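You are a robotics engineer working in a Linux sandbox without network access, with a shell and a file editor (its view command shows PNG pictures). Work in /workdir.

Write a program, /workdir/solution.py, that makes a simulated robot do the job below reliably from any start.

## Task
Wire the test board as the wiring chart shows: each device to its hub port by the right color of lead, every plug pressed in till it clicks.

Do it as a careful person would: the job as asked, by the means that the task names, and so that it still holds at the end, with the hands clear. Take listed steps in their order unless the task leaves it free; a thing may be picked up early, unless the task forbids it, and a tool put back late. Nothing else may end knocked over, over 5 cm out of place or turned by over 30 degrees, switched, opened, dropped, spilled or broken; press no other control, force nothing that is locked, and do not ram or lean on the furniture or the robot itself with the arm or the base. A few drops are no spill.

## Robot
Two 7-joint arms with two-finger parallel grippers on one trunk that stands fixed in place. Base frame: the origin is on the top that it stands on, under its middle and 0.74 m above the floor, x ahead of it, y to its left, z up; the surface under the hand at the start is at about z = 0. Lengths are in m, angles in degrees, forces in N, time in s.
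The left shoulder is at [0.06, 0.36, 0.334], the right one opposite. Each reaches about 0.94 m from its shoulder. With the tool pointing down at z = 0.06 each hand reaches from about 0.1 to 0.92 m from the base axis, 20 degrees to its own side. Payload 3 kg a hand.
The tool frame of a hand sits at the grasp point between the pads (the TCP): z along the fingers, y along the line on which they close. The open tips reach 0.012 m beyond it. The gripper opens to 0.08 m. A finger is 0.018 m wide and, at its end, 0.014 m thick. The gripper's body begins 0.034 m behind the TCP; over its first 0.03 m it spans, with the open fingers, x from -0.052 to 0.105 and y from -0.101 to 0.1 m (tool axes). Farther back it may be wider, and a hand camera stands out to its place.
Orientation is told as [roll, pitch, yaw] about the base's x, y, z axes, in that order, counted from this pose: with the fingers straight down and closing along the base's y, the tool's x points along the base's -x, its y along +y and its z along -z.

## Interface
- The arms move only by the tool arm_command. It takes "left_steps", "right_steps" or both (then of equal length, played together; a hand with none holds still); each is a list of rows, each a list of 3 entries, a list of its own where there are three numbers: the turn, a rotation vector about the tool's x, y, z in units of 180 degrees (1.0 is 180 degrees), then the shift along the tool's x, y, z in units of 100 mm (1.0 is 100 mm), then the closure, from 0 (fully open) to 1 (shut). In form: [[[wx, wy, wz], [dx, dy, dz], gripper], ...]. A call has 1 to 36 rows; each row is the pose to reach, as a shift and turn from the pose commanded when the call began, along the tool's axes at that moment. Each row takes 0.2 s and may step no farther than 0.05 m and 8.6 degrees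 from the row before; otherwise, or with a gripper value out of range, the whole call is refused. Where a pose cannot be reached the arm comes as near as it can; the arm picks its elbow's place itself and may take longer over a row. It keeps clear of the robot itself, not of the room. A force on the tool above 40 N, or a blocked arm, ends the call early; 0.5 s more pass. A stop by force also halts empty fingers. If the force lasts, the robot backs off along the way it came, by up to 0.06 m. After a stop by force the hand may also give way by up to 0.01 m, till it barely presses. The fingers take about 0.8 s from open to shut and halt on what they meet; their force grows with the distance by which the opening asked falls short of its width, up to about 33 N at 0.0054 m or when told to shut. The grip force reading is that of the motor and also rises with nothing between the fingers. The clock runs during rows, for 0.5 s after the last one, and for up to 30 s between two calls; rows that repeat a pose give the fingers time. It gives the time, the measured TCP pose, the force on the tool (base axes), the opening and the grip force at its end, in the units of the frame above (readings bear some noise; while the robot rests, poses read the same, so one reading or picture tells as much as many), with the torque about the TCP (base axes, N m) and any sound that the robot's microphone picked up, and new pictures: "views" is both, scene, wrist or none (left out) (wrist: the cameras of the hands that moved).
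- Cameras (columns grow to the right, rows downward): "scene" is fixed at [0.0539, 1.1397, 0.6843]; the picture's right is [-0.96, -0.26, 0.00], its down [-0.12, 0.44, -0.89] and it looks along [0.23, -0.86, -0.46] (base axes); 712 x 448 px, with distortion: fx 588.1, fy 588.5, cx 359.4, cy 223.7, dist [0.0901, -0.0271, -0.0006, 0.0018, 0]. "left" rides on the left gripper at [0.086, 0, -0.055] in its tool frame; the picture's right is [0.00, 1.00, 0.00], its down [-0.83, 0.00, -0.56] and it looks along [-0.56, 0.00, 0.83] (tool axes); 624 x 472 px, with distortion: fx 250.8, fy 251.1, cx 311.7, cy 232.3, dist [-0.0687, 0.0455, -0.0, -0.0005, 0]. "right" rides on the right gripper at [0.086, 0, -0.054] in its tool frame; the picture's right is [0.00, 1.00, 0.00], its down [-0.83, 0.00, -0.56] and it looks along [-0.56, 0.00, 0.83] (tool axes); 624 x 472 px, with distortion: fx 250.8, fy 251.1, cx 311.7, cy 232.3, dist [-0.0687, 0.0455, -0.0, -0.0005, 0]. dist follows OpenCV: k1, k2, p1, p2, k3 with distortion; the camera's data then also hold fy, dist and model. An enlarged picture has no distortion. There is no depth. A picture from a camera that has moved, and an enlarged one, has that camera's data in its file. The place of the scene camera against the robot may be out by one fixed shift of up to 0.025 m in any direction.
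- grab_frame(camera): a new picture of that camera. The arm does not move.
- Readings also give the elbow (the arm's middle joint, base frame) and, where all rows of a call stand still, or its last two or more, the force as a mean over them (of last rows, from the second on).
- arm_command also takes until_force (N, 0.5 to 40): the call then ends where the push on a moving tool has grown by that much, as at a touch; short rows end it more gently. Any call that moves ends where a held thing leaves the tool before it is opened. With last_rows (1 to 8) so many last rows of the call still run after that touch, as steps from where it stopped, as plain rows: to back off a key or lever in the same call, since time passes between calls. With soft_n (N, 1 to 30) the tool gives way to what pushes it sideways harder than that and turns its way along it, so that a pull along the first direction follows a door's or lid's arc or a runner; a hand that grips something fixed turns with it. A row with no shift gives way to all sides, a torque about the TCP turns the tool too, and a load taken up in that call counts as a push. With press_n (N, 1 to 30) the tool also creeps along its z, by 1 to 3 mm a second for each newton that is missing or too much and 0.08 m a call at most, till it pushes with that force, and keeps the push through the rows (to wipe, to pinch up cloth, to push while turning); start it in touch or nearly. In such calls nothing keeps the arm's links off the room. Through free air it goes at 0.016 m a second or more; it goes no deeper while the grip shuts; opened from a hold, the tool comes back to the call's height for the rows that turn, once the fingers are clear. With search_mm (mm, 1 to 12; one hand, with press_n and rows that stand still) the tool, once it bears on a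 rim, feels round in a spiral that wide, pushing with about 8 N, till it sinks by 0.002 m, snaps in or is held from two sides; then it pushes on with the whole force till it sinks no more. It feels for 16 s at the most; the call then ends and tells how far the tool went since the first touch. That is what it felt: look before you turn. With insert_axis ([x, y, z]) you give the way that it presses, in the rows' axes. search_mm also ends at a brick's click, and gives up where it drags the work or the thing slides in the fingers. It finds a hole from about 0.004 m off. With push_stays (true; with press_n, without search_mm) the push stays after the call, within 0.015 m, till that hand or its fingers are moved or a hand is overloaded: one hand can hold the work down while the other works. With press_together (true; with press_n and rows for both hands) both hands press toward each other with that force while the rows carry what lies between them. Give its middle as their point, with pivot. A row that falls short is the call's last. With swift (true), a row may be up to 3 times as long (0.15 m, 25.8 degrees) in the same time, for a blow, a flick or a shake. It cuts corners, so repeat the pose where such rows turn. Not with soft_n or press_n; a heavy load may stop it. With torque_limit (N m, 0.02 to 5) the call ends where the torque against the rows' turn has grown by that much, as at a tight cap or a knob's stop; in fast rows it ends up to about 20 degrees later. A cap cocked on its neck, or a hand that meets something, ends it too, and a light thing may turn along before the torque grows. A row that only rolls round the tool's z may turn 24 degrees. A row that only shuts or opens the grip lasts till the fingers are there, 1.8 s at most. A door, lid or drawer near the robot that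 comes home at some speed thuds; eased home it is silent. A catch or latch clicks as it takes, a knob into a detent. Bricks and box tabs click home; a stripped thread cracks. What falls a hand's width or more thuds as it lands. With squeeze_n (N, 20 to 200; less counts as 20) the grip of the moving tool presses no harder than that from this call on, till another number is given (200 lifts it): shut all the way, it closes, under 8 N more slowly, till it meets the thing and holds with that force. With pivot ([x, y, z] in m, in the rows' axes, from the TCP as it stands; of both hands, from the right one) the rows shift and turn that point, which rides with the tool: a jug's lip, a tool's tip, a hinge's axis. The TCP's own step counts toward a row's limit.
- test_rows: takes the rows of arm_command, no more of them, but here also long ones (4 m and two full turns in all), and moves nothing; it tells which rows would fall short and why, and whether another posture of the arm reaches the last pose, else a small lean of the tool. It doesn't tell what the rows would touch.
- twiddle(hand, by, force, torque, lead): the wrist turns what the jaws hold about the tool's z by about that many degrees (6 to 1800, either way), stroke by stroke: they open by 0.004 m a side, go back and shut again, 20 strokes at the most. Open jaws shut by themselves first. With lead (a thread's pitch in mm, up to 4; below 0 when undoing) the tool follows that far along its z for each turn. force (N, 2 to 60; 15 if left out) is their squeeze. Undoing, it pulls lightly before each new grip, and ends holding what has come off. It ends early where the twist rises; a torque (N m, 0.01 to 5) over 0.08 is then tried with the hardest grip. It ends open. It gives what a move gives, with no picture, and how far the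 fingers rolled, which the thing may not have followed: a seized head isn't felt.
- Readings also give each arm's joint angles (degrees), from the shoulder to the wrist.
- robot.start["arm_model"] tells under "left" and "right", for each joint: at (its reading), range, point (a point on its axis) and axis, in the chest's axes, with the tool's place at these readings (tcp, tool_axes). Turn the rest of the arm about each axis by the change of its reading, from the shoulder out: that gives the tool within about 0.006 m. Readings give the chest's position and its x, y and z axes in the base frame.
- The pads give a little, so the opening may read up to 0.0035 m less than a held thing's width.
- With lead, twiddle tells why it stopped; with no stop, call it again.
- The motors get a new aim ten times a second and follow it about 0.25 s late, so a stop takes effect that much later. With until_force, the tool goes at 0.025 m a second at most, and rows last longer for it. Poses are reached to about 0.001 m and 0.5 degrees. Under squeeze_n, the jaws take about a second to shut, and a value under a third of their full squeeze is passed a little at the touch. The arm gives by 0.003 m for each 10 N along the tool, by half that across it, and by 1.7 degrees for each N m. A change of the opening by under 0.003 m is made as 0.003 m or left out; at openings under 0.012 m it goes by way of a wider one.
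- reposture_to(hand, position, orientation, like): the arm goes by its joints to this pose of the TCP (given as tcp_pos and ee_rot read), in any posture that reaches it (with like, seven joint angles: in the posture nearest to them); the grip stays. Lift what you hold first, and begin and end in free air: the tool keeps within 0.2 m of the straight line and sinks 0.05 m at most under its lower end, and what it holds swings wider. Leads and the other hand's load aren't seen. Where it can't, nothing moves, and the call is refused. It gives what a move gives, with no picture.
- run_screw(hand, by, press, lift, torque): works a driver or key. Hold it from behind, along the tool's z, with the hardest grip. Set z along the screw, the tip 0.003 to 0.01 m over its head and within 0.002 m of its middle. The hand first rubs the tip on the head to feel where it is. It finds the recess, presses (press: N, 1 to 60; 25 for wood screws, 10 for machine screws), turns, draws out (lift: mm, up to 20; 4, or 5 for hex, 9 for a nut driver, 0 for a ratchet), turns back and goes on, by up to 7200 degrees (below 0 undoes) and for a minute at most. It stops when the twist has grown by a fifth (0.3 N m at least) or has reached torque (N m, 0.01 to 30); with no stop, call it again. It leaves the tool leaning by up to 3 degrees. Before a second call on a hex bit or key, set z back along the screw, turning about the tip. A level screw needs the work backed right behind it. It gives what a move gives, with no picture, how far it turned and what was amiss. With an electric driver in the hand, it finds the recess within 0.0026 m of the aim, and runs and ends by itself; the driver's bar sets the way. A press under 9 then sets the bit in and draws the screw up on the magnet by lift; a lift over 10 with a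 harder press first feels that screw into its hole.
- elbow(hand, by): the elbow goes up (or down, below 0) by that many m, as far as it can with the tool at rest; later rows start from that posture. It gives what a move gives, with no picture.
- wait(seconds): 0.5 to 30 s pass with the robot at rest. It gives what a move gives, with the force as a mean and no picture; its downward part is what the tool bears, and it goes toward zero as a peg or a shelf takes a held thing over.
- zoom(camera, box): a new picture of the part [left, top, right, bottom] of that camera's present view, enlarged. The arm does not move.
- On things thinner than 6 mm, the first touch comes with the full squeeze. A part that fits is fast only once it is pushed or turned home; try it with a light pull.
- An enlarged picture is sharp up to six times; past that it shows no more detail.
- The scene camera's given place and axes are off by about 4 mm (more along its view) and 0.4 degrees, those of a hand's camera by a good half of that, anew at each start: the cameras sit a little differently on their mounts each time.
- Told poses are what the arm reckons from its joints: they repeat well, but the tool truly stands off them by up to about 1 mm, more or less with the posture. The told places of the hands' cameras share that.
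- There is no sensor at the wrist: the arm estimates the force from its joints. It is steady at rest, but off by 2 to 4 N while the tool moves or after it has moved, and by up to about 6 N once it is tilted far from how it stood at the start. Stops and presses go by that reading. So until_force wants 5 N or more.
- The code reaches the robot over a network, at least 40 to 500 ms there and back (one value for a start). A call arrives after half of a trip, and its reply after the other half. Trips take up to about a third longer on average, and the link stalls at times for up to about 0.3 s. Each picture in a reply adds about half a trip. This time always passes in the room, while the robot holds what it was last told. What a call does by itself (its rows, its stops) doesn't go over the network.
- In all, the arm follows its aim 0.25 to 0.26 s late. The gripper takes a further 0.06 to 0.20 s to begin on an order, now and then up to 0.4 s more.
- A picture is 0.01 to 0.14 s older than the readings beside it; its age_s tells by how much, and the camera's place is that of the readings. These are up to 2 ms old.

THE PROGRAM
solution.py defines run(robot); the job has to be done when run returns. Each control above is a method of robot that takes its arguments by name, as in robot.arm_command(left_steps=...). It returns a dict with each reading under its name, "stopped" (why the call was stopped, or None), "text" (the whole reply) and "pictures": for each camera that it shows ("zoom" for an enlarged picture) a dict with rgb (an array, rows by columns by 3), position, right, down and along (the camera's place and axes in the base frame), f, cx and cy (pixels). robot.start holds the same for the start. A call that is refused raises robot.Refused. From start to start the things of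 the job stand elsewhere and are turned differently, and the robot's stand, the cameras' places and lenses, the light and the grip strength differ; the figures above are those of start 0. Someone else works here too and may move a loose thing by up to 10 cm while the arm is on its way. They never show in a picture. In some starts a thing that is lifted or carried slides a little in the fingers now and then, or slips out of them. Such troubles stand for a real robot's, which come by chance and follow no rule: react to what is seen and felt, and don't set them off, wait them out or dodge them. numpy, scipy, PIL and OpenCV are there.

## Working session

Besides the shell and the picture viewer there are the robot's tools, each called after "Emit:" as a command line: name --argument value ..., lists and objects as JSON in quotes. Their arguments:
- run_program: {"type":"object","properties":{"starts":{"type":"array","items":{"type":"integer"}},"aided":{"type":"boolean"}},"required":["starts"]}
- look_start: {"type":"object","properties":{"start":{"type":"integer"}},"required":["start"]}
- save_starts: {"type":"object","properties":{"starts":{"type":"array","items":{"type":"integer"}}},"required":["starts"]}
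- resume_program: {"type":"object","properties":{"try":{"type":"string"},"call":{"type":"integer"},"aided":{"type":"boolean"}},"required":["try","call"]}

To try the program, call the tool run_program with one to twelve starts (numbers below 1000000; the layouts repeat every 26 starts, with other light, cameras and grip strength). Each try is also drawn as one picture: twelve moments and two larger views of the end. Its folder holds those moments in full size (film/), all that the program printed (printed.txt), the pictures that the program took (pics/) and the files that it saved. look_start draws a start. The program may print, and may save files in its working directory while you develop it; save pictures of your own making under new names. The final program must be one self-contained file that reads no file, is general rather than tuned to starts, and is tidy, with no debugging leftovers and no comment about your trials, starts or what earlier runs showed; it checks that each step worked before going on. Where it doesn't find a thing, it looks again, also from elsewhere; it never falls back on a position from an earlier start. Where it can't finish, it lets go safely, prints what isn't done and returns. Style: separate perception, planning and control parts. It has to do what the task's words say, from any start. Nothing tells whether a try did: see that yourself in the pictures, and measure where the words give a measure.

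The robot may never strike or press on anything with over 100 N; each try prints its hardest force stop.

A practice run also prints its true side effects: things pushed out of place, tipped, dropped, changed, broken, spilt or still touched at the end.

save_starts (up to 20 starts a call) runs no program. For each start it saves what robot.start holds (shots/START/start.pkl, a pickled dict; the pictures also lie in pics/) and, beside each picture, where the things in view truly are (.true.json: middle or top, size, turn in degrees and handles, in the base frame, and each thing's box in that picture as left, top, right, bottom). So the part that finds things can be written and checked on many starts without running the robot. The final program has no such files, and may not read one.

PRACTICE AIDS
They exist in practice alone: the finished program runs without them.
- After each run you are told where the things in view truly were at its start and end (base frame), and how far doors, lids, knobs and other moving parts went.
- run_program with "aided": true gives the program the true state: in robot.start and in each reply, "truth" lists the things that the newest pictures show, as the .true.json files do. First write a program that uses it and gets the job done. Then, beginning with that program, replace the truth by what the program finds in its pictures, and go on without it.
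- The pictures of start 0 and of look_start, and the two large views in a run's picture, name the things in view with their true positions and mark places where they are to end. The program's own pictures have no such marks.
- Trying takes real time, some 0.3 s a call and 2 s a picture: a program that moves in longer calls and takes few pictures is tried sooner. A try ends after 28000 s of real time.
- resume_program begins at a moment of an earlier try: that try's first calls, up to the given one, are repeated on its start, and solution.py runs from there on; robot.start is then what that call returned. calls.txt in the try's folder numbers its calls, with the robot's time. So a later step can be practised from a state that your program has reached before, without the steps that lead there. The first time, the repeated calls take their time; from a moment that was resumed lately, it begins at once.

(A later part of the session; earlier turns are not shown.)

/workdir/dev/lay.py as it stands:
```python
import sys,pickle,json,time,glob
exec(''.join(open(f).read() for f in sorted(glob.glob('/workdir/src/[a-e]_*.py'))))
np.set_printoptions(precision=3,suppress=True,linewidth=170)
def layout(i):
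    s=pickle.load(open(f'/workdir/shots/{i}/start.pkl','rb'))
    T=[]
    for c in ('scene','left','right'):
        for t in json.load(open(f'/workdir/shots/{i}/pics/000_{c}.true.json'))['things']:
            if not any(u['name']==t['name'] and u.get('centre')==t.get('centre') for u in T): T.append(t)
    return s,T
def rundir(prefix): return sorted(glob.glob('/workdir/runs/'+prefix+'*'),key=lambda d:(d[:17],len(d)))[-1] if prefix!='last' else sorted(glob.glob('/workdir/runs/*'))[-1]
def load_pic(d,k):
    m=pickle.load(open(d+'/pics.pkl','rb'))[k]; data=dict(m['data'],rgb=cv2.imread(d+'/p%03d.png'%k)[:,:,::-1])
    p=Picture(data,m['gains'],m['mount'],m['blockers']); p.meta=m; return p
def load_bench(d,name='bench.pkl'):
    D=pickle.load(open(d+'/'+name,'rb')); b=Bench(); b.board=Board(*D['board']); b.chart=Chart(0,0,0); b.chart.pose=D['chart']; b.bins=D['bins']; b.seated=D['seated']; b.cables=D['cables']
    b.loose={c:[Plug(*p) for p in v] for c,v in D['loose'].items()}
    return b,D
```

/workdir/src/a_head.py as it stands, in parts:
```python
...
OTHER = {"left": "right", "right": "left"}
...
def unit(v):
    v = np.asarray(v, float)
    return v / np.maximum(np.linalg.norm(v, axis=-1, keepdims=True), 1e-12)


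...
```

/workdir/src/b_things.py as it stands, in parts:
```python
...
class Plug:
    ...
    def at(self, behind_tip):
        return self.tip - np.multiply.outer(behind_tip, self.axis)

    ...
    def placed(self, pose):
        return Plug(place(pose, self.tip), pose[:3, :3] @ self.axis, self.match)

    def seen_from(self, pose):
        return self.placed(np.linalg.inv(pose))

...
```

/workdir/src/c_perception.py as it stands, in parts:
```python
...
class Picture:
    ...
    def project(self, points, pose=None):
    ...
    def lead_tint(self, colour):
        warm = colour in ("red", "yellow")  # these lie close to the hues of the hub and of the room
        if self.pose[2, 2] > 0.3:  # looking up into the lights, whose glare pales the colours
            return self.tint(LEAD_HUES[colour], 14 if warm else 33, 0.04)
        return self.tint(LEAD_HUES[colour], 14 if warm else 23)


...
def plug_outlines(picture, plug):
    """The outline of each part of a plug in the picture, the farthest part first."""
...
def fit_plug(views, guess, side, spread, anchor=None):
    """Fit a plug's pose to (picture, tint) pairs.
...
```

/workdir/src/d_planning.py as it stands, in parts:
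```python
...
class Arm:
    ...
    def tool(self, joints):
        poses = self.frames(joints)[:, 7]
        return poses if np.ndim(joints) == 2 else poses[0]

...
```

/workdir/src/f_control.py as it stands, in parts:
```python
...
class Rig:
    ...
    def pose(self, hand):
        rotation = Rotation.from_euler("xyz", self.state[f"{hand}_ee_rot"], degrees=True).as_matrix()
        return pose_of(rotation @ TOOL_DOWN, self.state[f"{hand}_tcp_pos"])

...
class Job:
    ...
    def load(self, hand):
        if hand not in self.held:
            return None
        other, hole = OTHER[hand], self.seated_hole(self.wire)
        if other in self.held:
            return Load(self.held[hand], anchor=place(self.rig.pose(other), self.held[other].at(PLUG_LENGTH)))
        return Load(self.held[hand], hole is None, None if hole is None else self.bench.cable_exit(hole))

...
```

```bash
cd /workdir; for s in 6 7 9 10; do echo == $s; grep -n "held .* purple\|searched\|touch" runs/028_start$s/log.txt | grep -A12 "held left purple" | grep -v "blue\|yellow" | head -14 | cut -c1-170; done
```

```text
== 6
202:    held left purple m0.90 tip [ 0.5  0.5 35.3] axis [-0.052 -0.001  0.999] err [-1.1 -1.2  1.8] tilt 47/45.3
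223:    held right purple m0.80 tip [10.3  0.5  3. ] axis [ 0.997 -0.005  0.073] err [-1.9  0.8  4.1] tilt 3/4.2
230:    held left purple m0.95 tip [-1.  -0.3 33.7] axis [-0.065  0.003  0.998] err [-1.3  1.1  1.2] tilt 2/0.7
234:    touch 0.0112
235:220 t406 arm l [0.2595, -0.0488, 0.0582] [62, 18, 2, 143, -4, 21, -8] F [0.8, 0.9, 0.8] gap 0.0142 {'press_n': 15, 'search_mm': 5} stopped in row 3 (left hand): it sa
236:    searched 0.0011 [-0.0001  0.0005  0.0011]
249:    held right purple m0.74 tip [12.4  0.9  0.5] axis [ 0.999 -0.003  0.054] err [-1.1  1.2  1.3] tilt 55/55.7
257:    held left purple m0.84 tip [ 1.1  1.4 37.8] axis [-0.045 -0.002  0.999] err [-0.1 -1.6  2. ] tilt 55/53.8
265:    held left purple m0.92 tip [ 1.4  1.1 36.5] axis [-0.004  0.     1.   ] err [ 0.8 -2.2  0.9] tilt 2/2.4
269:    touch 0.0113
270:252 t467 arm l [0.3334, -0.1607, 0.0644] [60, 31, 2, 118, -2, 30, -146] F [-0.9, 1.2, 1.2] gap 0.0139 {'press_n': 15, 'search_mm': 5} stopped in row 3 (left hand): it
271:    searched 0.0044 [ 0.0037 -0.0019  0.0044]
338:    touch 0.0102
339:314 t594 arm r [0.2592, 0.0809, 0.0635] [64, 20, 1, 138, -2, 23, 8] F [1.3, 0.9, -0.2] gap 0.0142 {'press_n': 15, 'search_mm': 5} stopped in row 3 (right hand): it sa
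== 7
301:    held left purple m0.86 tip [-0.4 -0.4 35.3] axis [-0.057 -0.007  0.998] err [ 0.  -1.1  1. ] tilt 46/43.6
343:    held right purple m0.79 tip [9.9 0.3 0.6] axis [ 1.    -0.003  0.027] err [-0.9  1.9  4. ] tilt 1/1.6
350:    held left purple m0.96 tip [ 0.4  0.4 35.1] axis [-0.027 -0.01   1.   ] err [0.6 1.3 1. ] tilt 2/1.5
354:    touch 0.0069
369:    held right purple m0.86 tip [14.5  0.7 -2.5] axis [1.    0.002 0.002] err [-0.6 -0.6  1.3] tilt 65/65.8
377:    held left purple m0.84 tip [ 0.4  0.6 38.1] axis [-0.048 -0.001  0.999] err [ 0.1 -1.3  1.4] tilt 65/63.7
386:    held left purple m0.91 tip [ 2.2  0.1 37.7] axis [0.021 0.004 1.   ] err [ 1.8 -0.5  0.1] tilt 2/3.9
390:    touch 0.0108
391:360 t734 arm l [0.3346, -0.1608, 0.065] [58, 32, 4, 118, -2, 32, -147] F [2.0, -0.9, 2.4] gap 0.0139 {'press_n': 15, 'search_mm': 5} stopped in row 3 (left hand): it 
392:    searched 0.0038 [ 0.0032 -0.0017  0.0038]
639:    touch 0.0107
640:575 t1208 arm r [0.2589, -0.0147, 0.0657] [58, 11, 2, 156, -6, 11, 5] F [2.0, 1.5, 2.2] gap 0.014 {'press_n': 15, 'search_mm': 5} stopped in row 3 (right hand): it sa
641:    searched 0.0038 [-0.0023 -0.0005  0.0038]
787:    touch 0.0069
== 9
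208:    held left purple m0.79 tip [-0.3 -0.4 35.5] axis [-0.058  0.007  0.998] err [ 0.6 -1.6  1.6] tilt 49/46.8
232:    held right purple m0.70 tip [ 8.4  0.3 -4.6] axis [ 0.999 -0.009 -0.04 ] err [-1.6  1.4  4.5] tilt 2/2.4
239:    held left purple m0.95 tip [-1.   0.5 34. ] axis [-0.049  0.002  0.999] err [0.1 0.6 1.9] tilt 2/0.6
243:    touch 0.0069
258:    held right purple m0.75 tip [14.2  0.3 -7. ] axis [ 1.     0.007 -0.001] err [ 0.4 -2.   0.6] tilt 62/63.5
266:    held left purple m0.83 tip [-1.6  0.2 37.5] axis [-0.06   0.001  0.998] err [ 0.2 -1.3  0.9] tilt 62/61.3
274:    held left purple m0.88 tip [ 1.3 -0.2 37.5] axis [0.035 0.003 0.999] err [ 1.4 -0.2  0.2] tilt 2/5.4
278:    touch 0.0095
279:261 t524 arm l [0.3349, -0.1617, 0.0645] [59, 32, 3, 117, -1, 33, -148] F [0.4, 2.4, 0.1] gap 0.0137 {'press_n': 15, 'search_mm': 5} stopped in row 3 (left hand): it 
280:    searched 0.0033 [ 0.0028 -0.0013  0.0033]
426:    touch 0.0091
427:401 t807 arm r [0.2599, 0.0472, 0.0595] [62, 18, 2, 145, 0, 17, -11] F [-0.7, 1.1, 1.9] gap 0.0141 {'press_n': 15, 'search_mm': 5} stopped in row 3 (right hand): it s
428:    searched -0.0003 [-0.0006 -0.001  -0.0003]
461:    touch 0.0079
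== 10
194:    held left purple m0.86 tip [-0.4  0.4 35.2] axis [-0.057 -0.     0.998] err [-0.9  0.4  0.8] tilt 46/43.0
215:    held right purple m0.80 tip [ 9.7 -0.   1.5] axis [0.998 0.004 0.061] err [-1.4  2.   5.2] tilt 3/3.5
222:    held left purple m0.95 tip [ 1.3 -0.5 35. ] axis [0.004 0.004 1.   ] err [-1.1  2.1  0.9] tilt 3/3.6
226:    touch 0.0102
227:218 t429 arm l [0.2618, -0.0485, 0.0627] [62, 18, 1, 145, 1, 19, 2] F [0.7, 0.9, 0.6] gap 0.0139 {'press_n': 15, 'search_mm': 5} stopped in row 3 (left hand): it sank
228:    searched 0.004 [ 0.0018 -0.0011  0.004 ]
243:    held right purple m0.79 tip [13.5  0.6 -1.5] axis [ 0.999 -0.002  0.05 ] err [0.2 1.1 0.7] tilt 65/64.8
251:    held left purple m0.83 tip [ 0.2  1.  37.2] axis [-0.024  0.003  1.   ] err [-0.6  0.6  0.7] tilt 65/63.6
259:    held left purple m0.86 tip [ 2.   0.2 36.3] axis [0.055 0.005 0.998] err [0.3 0.6 0.8] tilt 2/4.3
263:    touch 0.011
264:251 t497 arm l [0.3339, -0.1607, 0.0643] [58, 32, 4, 116, -2, 35, -147] F [1.1, -0.3, 2.4] gap 0.0139 {'press_n': 15, 'search_mm': 5} stopped in row 3 (left hand): it
265:    searched 0.0042 [ 0.0034 -0.0018  0.0042]
338:    touch 0.0099
339:318 t631 arm r [0.2598, -0.0163, 0.0629] [55, 12, 4, 156, -3, 11, -13] F [-1.5, -1.7, -0.2] gap 0.0139 {'press_n': 15, 'search_mm': 5} stopped in row 3 (right hand): 
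```

```bash
cd /workdir; cat > /tmp/v.py <<'E'
exec(open('/workdir/dev/lay.py').read())
import re
out=[]
for d,ln in (('028_start6',265),('028_start7',386),('028_start10',259),('028_start10',222),('028_start9',274),('028_start6',334)):
    d='runs/'+d; L=open(d+'/log.txt').read().split('\n'); j=ln-1
    k=int(L[j-1].split()[1]); p=load_pic(d,k)
    tip=np.array([float(x) for x in re.findall(r'tip \[([^\]]*)\]',L[j])[0].split()])/1000
    ax=np.array([float(x) for x in re.findall(r'axis \[([^\]]*)\]',L[j])[0].split()])
    pl=Plug(tip,unit(ax)).placed(p.meta['pose'])
    c=p.project(pl.at(0.022)).astype(int); S=4
    im=np.clip(p.rgb[c[1]-65:c[1]+55,c[0]-50:c[0]+50]*1.2,0,255).astype(np.uint8)[:,:,::-1]
    im=cv2.resize(im,None,fx=S,fy=S,interpolation=cv2.INTER_CUBIC); raw=im.copy()
    for o,col in plug_outlines(p,pl):
        cv2.polylines(im,[((o-c+[50.5,65.5])*S).astype(np.int32)],True,(0,255,255) if col else (0,0,255),1)
    out.append(np.vstack([raw,im]))
cv2.imwrite('view/a.png',np.hstack(out[:5]))
E
python3 /tmp/v.py
```

```text
(no output)
```

View /workdir/view/a.png

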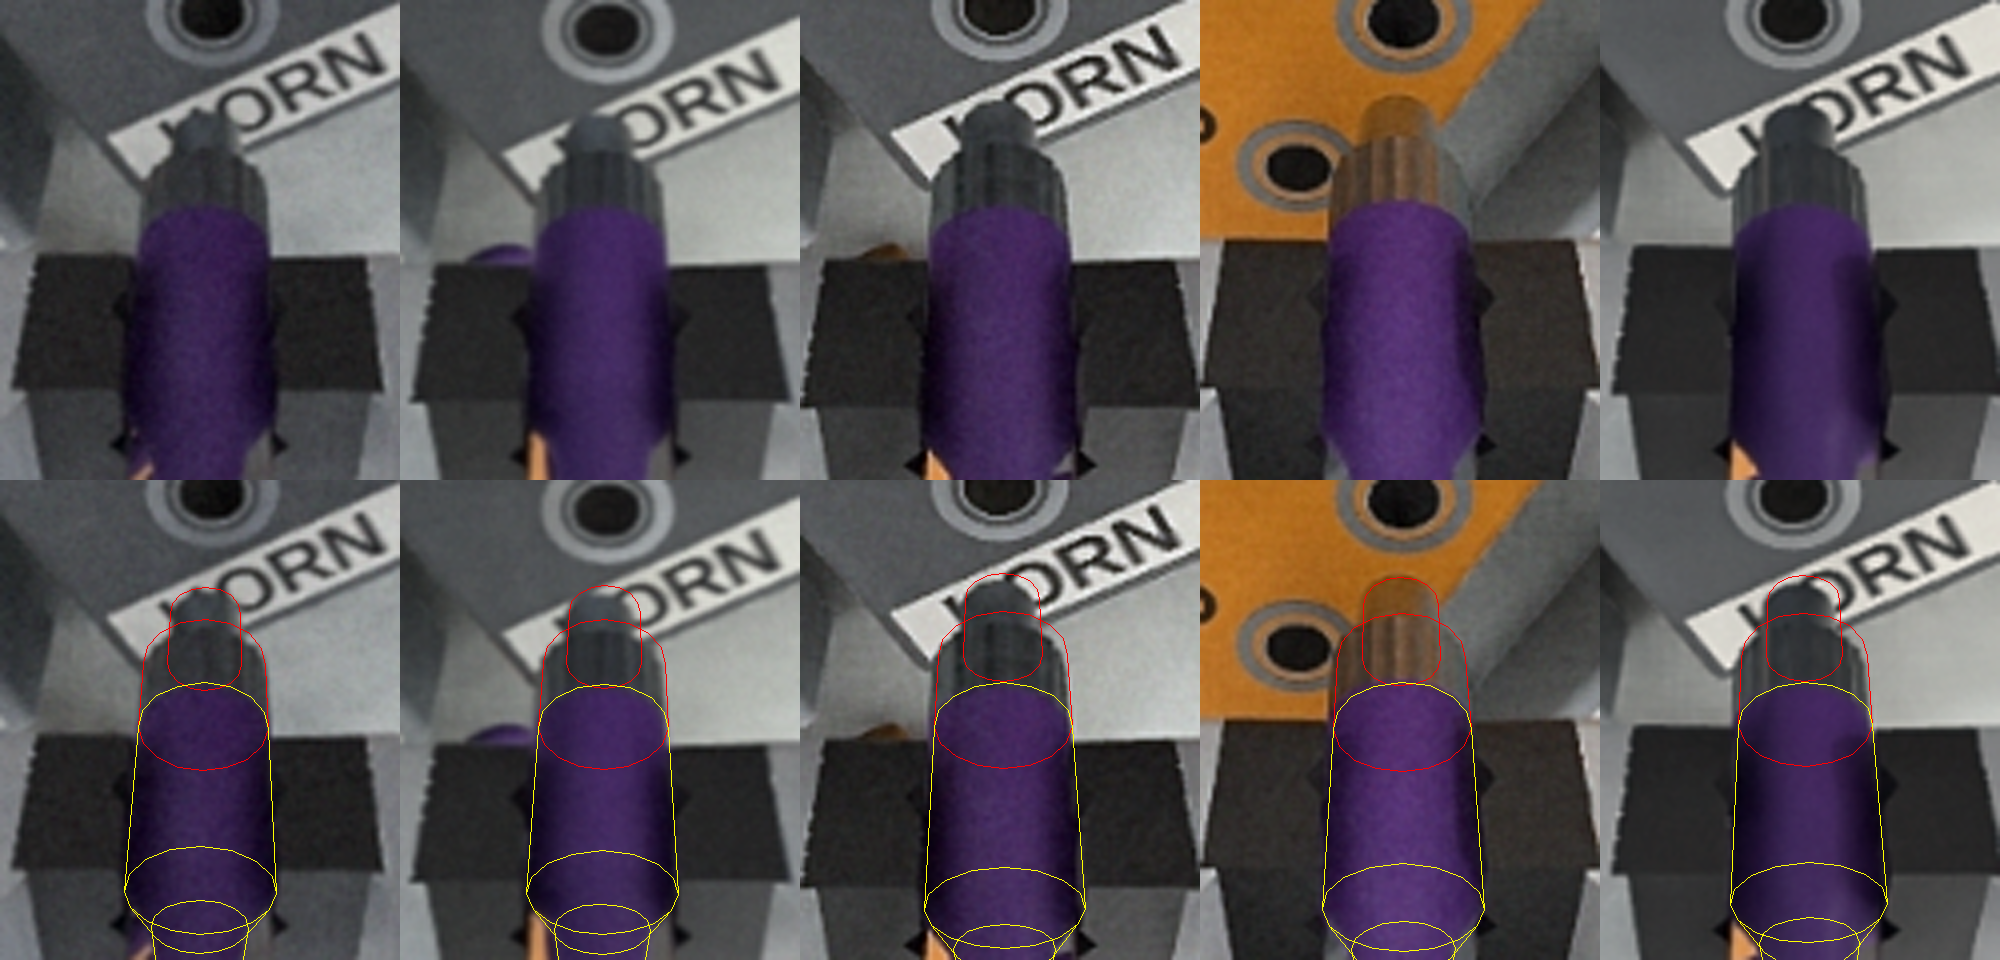

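```bash
cd /workdir; cat > /tmp/ins2.py <<'E'
exec(open('/workdir/dev/lay.py').read())
import re
def parse(l):
    tip=np.array([float(x) for x in re.findall(r'tip \[([^\]]*)\]',l)[0].split()])/1000
    return Plug(tip,unit([float(x) for x in re.findall(r'axis \[([^\]]*)\]',l)[0].split()]))
cases=[]
for d in sorted(glob.glob('runs/%s_*'%sys.argv[1]),key=lambda d:int(d.split('start')[-1])):
    b,D=load_bench(d); L=open(d+'/log.txt').read().split('\n'); PP=pickle.load(open(d+'/pics.pkl','rb'))
    for i,l in enumerate(L):
        if 'heard: snap' in l and ' arm ' in l:
            h='right' if ' arm r ' in l else 'left'
            js=[k for k in range(i) if L[k].strip().startswith('held '+h)]; j=js[-1]
            two=max(k for k in js if L[k-1].strip().startswith('pic') and L[k-2].strip().startswith('pic'))
            k=int(L[j-1].split()[1]); pose=PP[k]['pose']
            srch=[x for x in L[j:i+3] if x.strip().startswith('searched')]
            so=np.array([float(x) for x in re.findall(r'\[([^\]]*)\]',srch[-1])[0].split()])@pose[:3,:3] if srch else np.zeros(3)
            touch=[float(x.split()[1]) for x in L[j:i+3] if x.strip().startswith('touch')][0]
            p=load_pic(d,k)
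            k2=[int(L[two-1].split()[1]),int(L[two-2].split()[1])]
            cases.append(dict(d=d,h=h,colour=L[j].split()[2],k=k,k2=k2,one=parse(L[j]),two=parse(L[two]),true=parse(L[j]).tip-so*[1,1,0],searched=bool(srch),touch=touch,pic=p,pose=pose,pics2=[load_pic(d,x) for x in k2],
               before=parse(L[max(k for k in range(two) if L[k].strip().startswith('held '+OTHER[h]))]),n=len([x for x in js if x>two])))
for c in cases:
    for p in [c['pic']]+c['pics2']: p.meta={k:v for k,v in p.meta.items() if k!='data'}; p.rgb=p.rgb.astype(np.float16)
pickle.dump(cases,open('/tmp/cases.pkl','wb'))
E
python3 /tmp/ins2.py 028; cat > /tmp/ins3.py <<'E'
exec(open('/workdir/dev/lay.py').read())
cases=pickle.load(open('/tmp/cases.pkl','rb'))
R=[]
for c in cases:
    p=c['pic']; p.rgb=p.rgb.astype(np.float32); tool=c['pose']; exp=c['two'].placed(tool); views=[(p,p.lead_tint(c['colour']))]; side=np.cross(tool[:3,1],exp.axis)
    row=[c['two'].tip[0]-c['true'][0],c['one'].tip[0]-c['true'][0]]; ms=[]
    for sp in ((0.002,0.0003,0.002,6,0.5),(0.0002,0.0003,0.002,0.3,0.5),(0.0001,0.0003,0.0001,0.1,0.5)):
        f=fit_plug(views,exp,side,sp); ms.append(f.match)
        ray=unit(f.middle-p.position); g=Plug(f.tip-ray*((f.middle-exp.middle)@ray),f.axis)
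        row+=[f.seen_from(tool).tip[0]-c['true'][0],g.seen_from(tool).tip[0]-c['true'][0]]
    R.append(row); print(c['d'][-7:],c['h'][0],c['colour'][0],int(c['searched']),(np.array(row)*1000).round(1),np.round(ms,2),'dax %.1f'%np.degrees(c['one'].axis[0]-c['two'].axis[0]),'dz %.1f'%((c['one'].tip[2]-c['two'].tip[2])*1000))
R=np.array(R)*1000; print(R.mean(0),R.std(0),np.abs(R).max(0))
S=np.array([c['searched'] for c in cases]); print(R[S].mean(0),R[S].std(0))
E
python3 /tmp/ins3.py
```

```text
_start0 l g 1 [1.2 1.8 1.1 1.8 1.2 1.  1.2 1.2] [0.94 0.94 0.94] dax 1.4 dz -0.3
_start0 l g 0 [-1.3  0.  -0.6  0.  -1.3 -1.2 -1.3 -1.3] [0.91 0.91 0.91] dax 2.4 dz 0.0
_start0 l p 1 [-1.4 -0.1 -0.7 -0.1 -1.3 -1.6 -1.4 -1.4] [0.96 0.95 0.95] dax 2.7 dz -0.3
_start0 l p 0 [-2.4  0.   0.  -0.  -2.3 -2.6 -2.4 -2.4] [0.92 0.91 0.91] dax 4.9 dz -0.3
_start0 r b 1 [-1.4 -0.6 -2.3 -0.6 -1.5 -1.4 -1.4 -1.4] [0.94 0.93 0.93] dax 1.5 dz 0.0
_start0 r b 0 [-1.6  0.  -0.6 -0.  -1.6 -1.4 -1.6 -1.6] [0.87 0.87 0.87] dax 2.6 dz 0.2
_start0 r y 0 [-1.5  0.   0.8  0.  -1.4 -1.9 -1.5 -1.5] [0.91 0.9  0.89] dax 3.6 dz -0.6
_start0 r r 0 [-2.6  0.   1.  -0.4 -2.4 -3.1 -2.6 -2.7] [0.95 0.93 0.91] dax 5.9 dz -0.9
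_start0 r r 0 [-1.4  0.  -0.1  0.1 -1.4 -1.5 -1.4 -1.4] [0.95 0.95 0.95] dax 2.9 dz -0.1
_start1 r b 1 [1.5 1.6 1.3 1.7 1.6 0.9 1.5 1.5] [0.95 0.95 0.92] dax 1.3 dz -0.9
_start1 r b 1 [-2.  -0.9 -0.1 -1.  -2.  -2.8 -2.1 -2.1] [0.95 0.94 0.89] dax 3.4 dz -1.2
_start1 l p 1 [0.6 2.2 1.8 2.3 0.7 0.3 0.6 0.6] [0.95 0.94 0.93] dax 3.6 dz -0.4
_start1 l p 0 [ 6.9  0.  -0.1 -0.2  6.9  3.   6.8  6.8] [0.88 0.83 0.58] dax -4.5 dz -7.0
_start1 r y 1 [-1.7  0.   0.6  0.  -1.6 -2.1 -1.7 -1.7] [0.9  0.9  0.88] dax 4.0 dz -0.6
_start1 r y 0 [-1.1  0.   1.7  0.1 -1.  -1.5 -1.1 -1.1] [0.93 0.91 0.89] dax 3.0 dz -0.6
_start1 r r 1 [-0.1  0.6  1.3  0.7  0.1 -0.4 -0.1 -0.1] [0.93 0.93 0.92] dax 2.1 dz -0.5
_start1 r r 1 [0.8 2.5 1.9 2.5 0.8 1.1 0.8 0.9] [0.95 0.95 0.94] dax 2.7 dz 0.4
_start2 r b 1 [-1.9 -0.2 -1.5 -0.1 -1.9 -1.9 -1.9 -1.9] [0.94 0.94 0.94] dax 3.3 dz 0.0
_start2 r b 0 [-0.2  0.  -0.3 -0.1 -0.2 -0.3 -0.2 -0.2] [0.88 0.88 0.89] dax 0.4 dz -0.1
_start2 l p 1 [ 0.7  0.5 -0.4  0.5  0.7 -0.8  0.6  0.6] [0.96 0.94 0.83] dax 2.3 dz -2.1
_start2 l p 0 [ 0.1  0.   0.2 -0.   0.4 -0.6  0.   0. ] [0.92 0.92 0.88] dax 1.0 dz -0.9
_start2 r y 1 [ 0.2  2.2  2.7  2.2  0.2 -0.1  0.1  0.1] [0.88 0.88 0.88] dax 4.4 dz -0.4
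_start2 r y 1 [1.9 4.5 4.5 4.4 1.9 1.5 1.8 1.8] [0.78 0.78 0.77] dax 5.5 dz -0.6
_start2 r r 1 [-0.4  0.4  0.9  0.3 -0.4 -0.3 -0.4 -0.4] [0.93 0.92 0.92] dax 1.3 dz 0.1
_start2 r r 1 [-1.9  0.2 -0.8  0.2 -1.9 -1.6 -1.9 -1.9] [0.94 0.93 0.92] dax 3.4 dz 0.4
_start2 l g 1 [-0.2  0.1 -2.   0.   0.5 -1.7 -0.3 -0.3] [0.94 0.9  0.81] dax 3.4 dz -1.9
_start2 l g 1 [-0.3  1.1  0.6  1.1 -0.2 -1.2 -0.3 -0.4] [0.9  0.89 0.84] dax 4.2 dz -1.3
_start3 l p 1 [ 0.4  1.3  0.3  1.2  0.4 -0.   0.3  0.3] [0.94 0.93 0.91] dax 2.4 dz -0.6
_start3 l p 1 [1.4 2.  1.  2.1 1.4 1.1 1.4 1.4] [0.86 0.85 0.85] dax 1.8 dz -0.4
_start3 l g 1 [-2.6 -1.2 -1.9 -1.2 -2.6 -2.4 -2.6 -2.6] [0.95 0.95 0.94] dax 2.2 dz 0.2
_start3 l g 0 [5.4 0.  1.2 0.8 5.3 3.7 5.3 5.3] [0.93 0.9  0.79] dax -6.8 dz -2.9
_start3 l b 1 [-1.2  0.3  0.3  0.3 -1.1 -1.7 -1.3 -1.3] [0.95 0.94 0.91] dax 3.8 dz -0.7
_start3 l b 1 [-1.7 -0.9 -0.1 -0.9 -1.6 -2.6 -1.7 -1.7] [0.85 0.85 0.81] dax 3.3 dz -1.5
_start3 l r 0 [-0.2  0.   3.3 -0.4  0.2 -2.6 -0.3 -0.3] [0.94 0.92 0.73] dax 4.9 dz -3.9
_start3 l r 0 [-1.2  0.  -0.5  0.  -1.2 -1.3 -1.2 -1.2] [0.93 0.92 0.92] dax 2.6 dz -0.2
_start4 r b 1 [ 0.3  1.8 -0.1  1.8  0.3  0.1  0.3  0.3] [0.94 0.93 0.92] dax 3.1 dz -0.3
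_start4 r b 1 [-2.2 -0.5  0.4 -0.5 -2.1 -2.2 -2.2 -2.2] [0.88 0.88 0.88] dax 3.3 dz -0.1
_start4 r y 1 [-1.   1.1  0.8  1.  -1.  -0.9 -1.  -1. ] [0.9 0.9 0.9] dax 3.7 dz 0.2
_start4 r y 1 [12.   2.4  3.9  3.4 12.3  8.  12.  12. ] [0.91 0.87 0.55] dax -9.1 dz -8.4
_start4 l p 1 [ 0.   0.9  0.7  0.9  0.  -0.3 -0.  -0. ] [0.95 0.95 0.93] dax 2.2 dz -0.4
_start4 l p 0 [-1.4  0.  -1.  -0.  -1.4 -1.4 -1.4 -1.4] [0.78 0.78 0.79] dax 2.6 dz -0.1
_start4 r r 1 [0.1 2.  1.3 2.  0.1 0.4 0.1 0.1] [0.94 0.93 0.93] dax 3.1 dz 0.3
_start4 r r 1 [2.1 3.7 3.2 3.7 2.1 2.1 2.1 2.1] [0.87 0.87 0.87] dax 3.0 dz 0.0
_start5 r b 1 [1.5 1.8 1.3 1.7 1.5 1.  1.4 1.4] [0.93 0.93 0.91] dax 1.2 dz -0.6
_start5 r b 0 [-1.1  0.   1.3  0.  -1.  -1.2 -1.1 -1.1] [0.82 0.82 0.83] dax 2.5 dz -0.3
_start5 r y 1 [-0.4  1.7  2.7  1.7 -0.3 -0.8 -0.5 -0.5] [0.87 0.87 0.86] dax 4.7 dz -0.6
_start6 l g 1 [3.1 2.2 1.5 2.3 3.1 2.1 3.1 3.1] [0.94 0.93 0.85] dax 0.5 dz -1.6
_start6 l g 0 [ 0.2  0.  -0.9  0.   0.2 -0.6  0.1  0.2] [0.89 0.88 0.85] dax 1.1 dz -1.1
_start6 l p 1 [2.1 0.6 0.2 0.6 2.1 1.  2.  2. ] [0.95 0.94 0.86] dax -0.7 dz -1.6
_start6 l p 1 [4.  4.3 4.3 4.4 4.1 3.1 4.  4. ] [0.92 0.92 0.86] dax 2.3 dz -1.3
_start6 r b 1 [-0.1  1.1  0.3  1.1 -0.1 -0.2 -0.1 -0.1] [0.94 0.94 0.94] dax 2.5 dz -0.1
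_start6 r b 0 [-1.2  0.   1.4  0.  -1.1 -1.6 -1.2 -1.3] [0.83 0.84 0.83] dax 3.2 dz -0.7
_start6 r y 1 [-0.3  0.8  1.4  0.8 -0.2 -0.7 -0.4 -0.4] [0.9  0.9  0.89] dax 3.0 dz -0.6
_start6 r y 1 [-1.3  1.3  2.1  1.3 -1.2 -1.7 -1.4 -1.4] [0.92 0.91 0.89] dax 5.8 dz -0.7
_start6 r r 1 [-0.6  1.1  2.1  1.1 -0.5 -0.7 -0.6 -0.6] [0.94 0.93 0.93] dax 3.4 dz -0.1
_start6 r r 0 [-1.1  0.  -0.2  0.  -1.1 -1.3 -1.1 -1.1] [0.95 0.95 0.94] dax 2.4 dz -0.2
_start7 l g 0 [-0.3  0.  -0.6  0.  -0.3 -0.9 -0.4 -0.4] [0.95 0.94 0.91] dax 1.7 dz -0.9
_start7 l g 0 [-1.9  0.   0.3  0.  -1.8 -2.1 -1.9 -1.9] [0.9 0.9 0.9] dax 4.1 dz -0.4
_start7 r b 1 [-0.1  1.5  0.8  1.5 -0.1  0.  -0.1 -0.1] [0.96 0.95 0.95] dax 2.8 dz 0.2
_start7 r b 1 [-0.3  0.8  0.5  0.8 -0.3 -0.2 -0.3 -0.3] [0.88 0.88 0.88] dax 2.0 dz 0.1
_start7 l p 0 [-0.8  0.  -0.6 -0.  -0.8 -1.  -0.8 -0.8] [0.96 0.95 0.95] dax 1.7 dz -0.2
_start7 l p 1 [2.  3.8 3.9 3.8 2.1 1.7 2.  2. ] [0.91 0.9  0.9 ] dax 4.0 dz -0.4
_start7 r y 1 [-0.3  1.8  2.   1.7 -0.3 -0.5 -0.3 -0.4] [0.91 0.91 0.91] dax 4.4 dz -0.3
_start7 l y 0 [-2.1  0.   0.1  0.  -2.  -2.1 -2.1 -2.1] [0.92 0.92 0.92] dax 4.0 dz -0.2
_start7 r r 1 [0.2 1.3 1.1 1.3 0.2 0.3 0.2 0.2] [0.96 0.96 0.95] dax 1.9 dz 0.2
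_start7 r r 0 [-1.3  0.  -0.1  0.  -1.3 -1.2 -1.3 -1.3] [0.95 0.94 0.94] dax 2.5 dz 0.1
_start8 l g 1 [1.6 2.8 2.1 2.9 1.6 1.3 1.6 1.6] [0.95 0.94 0.93] dax 2.9 dz -0.4
_start8 l g 0 [ 1.1  0.  -0.3  0.   1.   0.6  1.   1. ] [0.96 0.95 0.94] dax -1.1 dz -0.6
_start8 r b 1 [2.1 2.2 1.2 2.3 2.1 1.5 2.1 2.1] [0.96 0.95 0.92] dax 1.4 dz -0.8
_start8 r b 0 [-0.5  0.   0.2 -0.  -0.5 -1.1 -0.6 -0.6] [0.87 0.87 0.86] dax 2.0 dz -0.9
_start8 l p 1 [-1.6 -2.1 -2.6 -2.1 -1.6 -2.3 -1.7 -1.7] [0.95 0.95 0.91] dax 0.3 dz -0.9
_start8 l p 0 [13.8  0.   0.9  1.9 13.7  9.8 13.7 13.7] [0.91 0.81 0.54] dax -16.2 dz -8.9
_start8 r y 1 [1.1 2.5 2.7 2.4 1.1 0.9 1.  1. ] [0.9  0.9  0.89] dax 2.9 dz -0.3
_start8 r y 1 [1.  2.2 2.2 2.2 1.1 0.6 0.9 0.9] [0.93 0.92 0.9 ] dax 3.0 dz -0.6
_start8 r r 1 [1.2 1.7 0.7 1.7 1.2 0.8 1.2 1.2] [0.96 0.95 0.93] dax 1.7 dz -0.6
_start8 r r 0 [-1.3  0.  -0.7  0.  -1.3 -1.7 -1.4 -1.4] [0.92 0.92 0.9 ] dax 3.2 dz -0.5
_start9 r b 1 [-1.7  0.2 -0.8  0.3 -1.7 -1.3 -1.6 -1.6] [0.95 0.94 0.93] dax 2.9 dz 0.6
_start9 r b 0 [-2.4  0.   0.1 -0.  -2.4 -1.6 -2.4 -2.4] [0.88 0.87 0.83] dax 3.0 dz 1.0
_start9 l p 0 [ 0.7  0.  -0.5  0.1  0.7 -0.2  0.6  0.7] [0.95 0.94 0.87] dax 0.5 dz -1.5
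_start9 l p 1 [0.4 3.3 2.7 3.3 0.4 0.4 0.4 0.4] [0.88 0.87 0.87] dax 5.4 dz 0.0
_start9 r r 1 [-1.   1.1  1.   1.1 -1.  -0.4 -0.9 -0.9] [0.95 0.95 0.91] dax 2.7 dz 0.8
_start9 r r 0 [-2.1  0.  -0.8 -0.  -2.1 -2.  -2.1 -2.1] [0.86 0.85 0.85] dax 3.7 dz 0.1
start10 r b 1 [0.7 1.6 0.8 1.6 0.7 0.  0.6 0.6] [0.95 0.95 0.91] dax 3.1 dz -0.9
start10 r b 0 [-0.9  0.   0.  -0.  -0.9 -1.4 -1.  -1. ] [0.88 0.88 0.86] dax 2.6 dz -0.7
start10 l p 1 [-3.3 -1.6 -1.8 -1.6 -3.3 -3.5 -3.3 -3.4] [0.95 0.94 0.94] dax 3.5 dz -0.2
start10 l p 1 [2.1 3.9 2.9 3.9 2.1 1.5 2.1 2.1] [0.86 0.85 0.83] dax 4.5 dz -0.9
start10 r y 1 [-0.   0.9  1.6  0.8  0.1 -0.9 -0.1 -0.1] [0.9  0.9  0.86] dax 3.3 dz -1.3
start10 r y 1 [0.3 2.5 3.6 2.5 0.4 0.  0.3 0.3] [0.77 0.76 0.76] dax 4.4 dz -0.4
start10 r r 1 [0.5 0.9 0.1 0.9 0.5 0.1 0.5 0.5] [0.95 0.94 0.93] dax 1.6 dz -0.6
start10 r r 0 [-1.2  0.  -0.2 -0.  -1.1 -2.  -1.3 -1.3] [0.92 0.92 0.88] dax 3.6 dz -1.0
start11 l g 1 [-0.8 -0.2 -0.3 -0.1 -0.8 -0.9 -0.8 -0.8] [0.96 0.96 0.96] dax 1.4 dz -0.1
start11 l g 0 [-1.1  0.  -1.1 -0.  -1.1 -0.6 -1.1 -1.1] [0.93 0.93 0.91] dax 1.1 dz 0.6
start11 l p 0 [-2.1  0.  -0.2 -0.  -2.1 -1.6 -2.1 -2.1] [0.96 0.95 0.93] dax 3.0 dz 0.6
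start11 l p 0 [ 0.4  0.  -1.1  0.1  0.3  0.2  0.4  0.4] [0.93 0.91 0.91] dax -0.3 dz -0.2
start11 l r 1 [-3.  -1.2 -1.4 -1.2 -2.9 -3.  -3.  -3. ] [0.95 0.95 0.95] dax 3.3 dz 0.0
start11 l r 0 [-0.8  0.  -1.4 -0.  -0.8 -0.9 -0.8 -0.8] [0.92 0.91 0.91] dax 1.7 dz -0.1
start11 r b 1 [2.2 1.8 1.2 1.9 2.2 1.4 2.2 2.2] [0.95 0.95 0.9 ] dax 0.9 dz -1.2
start11 r b 1 [-1.7 -0.7 -0.4 -0.7 -1.7 -2.4 -1.8 -1.8] [0.86 0.85 0.82] dax 3.3 dz -1.1
start11 l y 0 [-3.2  0.   1.1  0.  -3.1 -2.7 -3.1 -3.2] [0.96 0.92 0.91] dax 4.8 dz 0.9
start11 l y 1 [2.2 4.5 3.5 4.5 2.2 2.5 2.2 2.2] [0.9  0.9  0.89] dax 3.7 dz 0.3
[ 0.032  0.791  0.635  0.821  0.073 -0.387  0.007  0.005] [2.51  1.316 1.484 1.341 2.505 1.973 2.497 2.499] [13.8    4.47   4.479  4.486 13.727  9.841 13.734 13.738]
[ 0.236  1.255  0.979  1.273  0.28  -0.138  0.21   0.209] [2.133 1.472 1.629 1.494 2.149 1.777 2.122 2.124]
```

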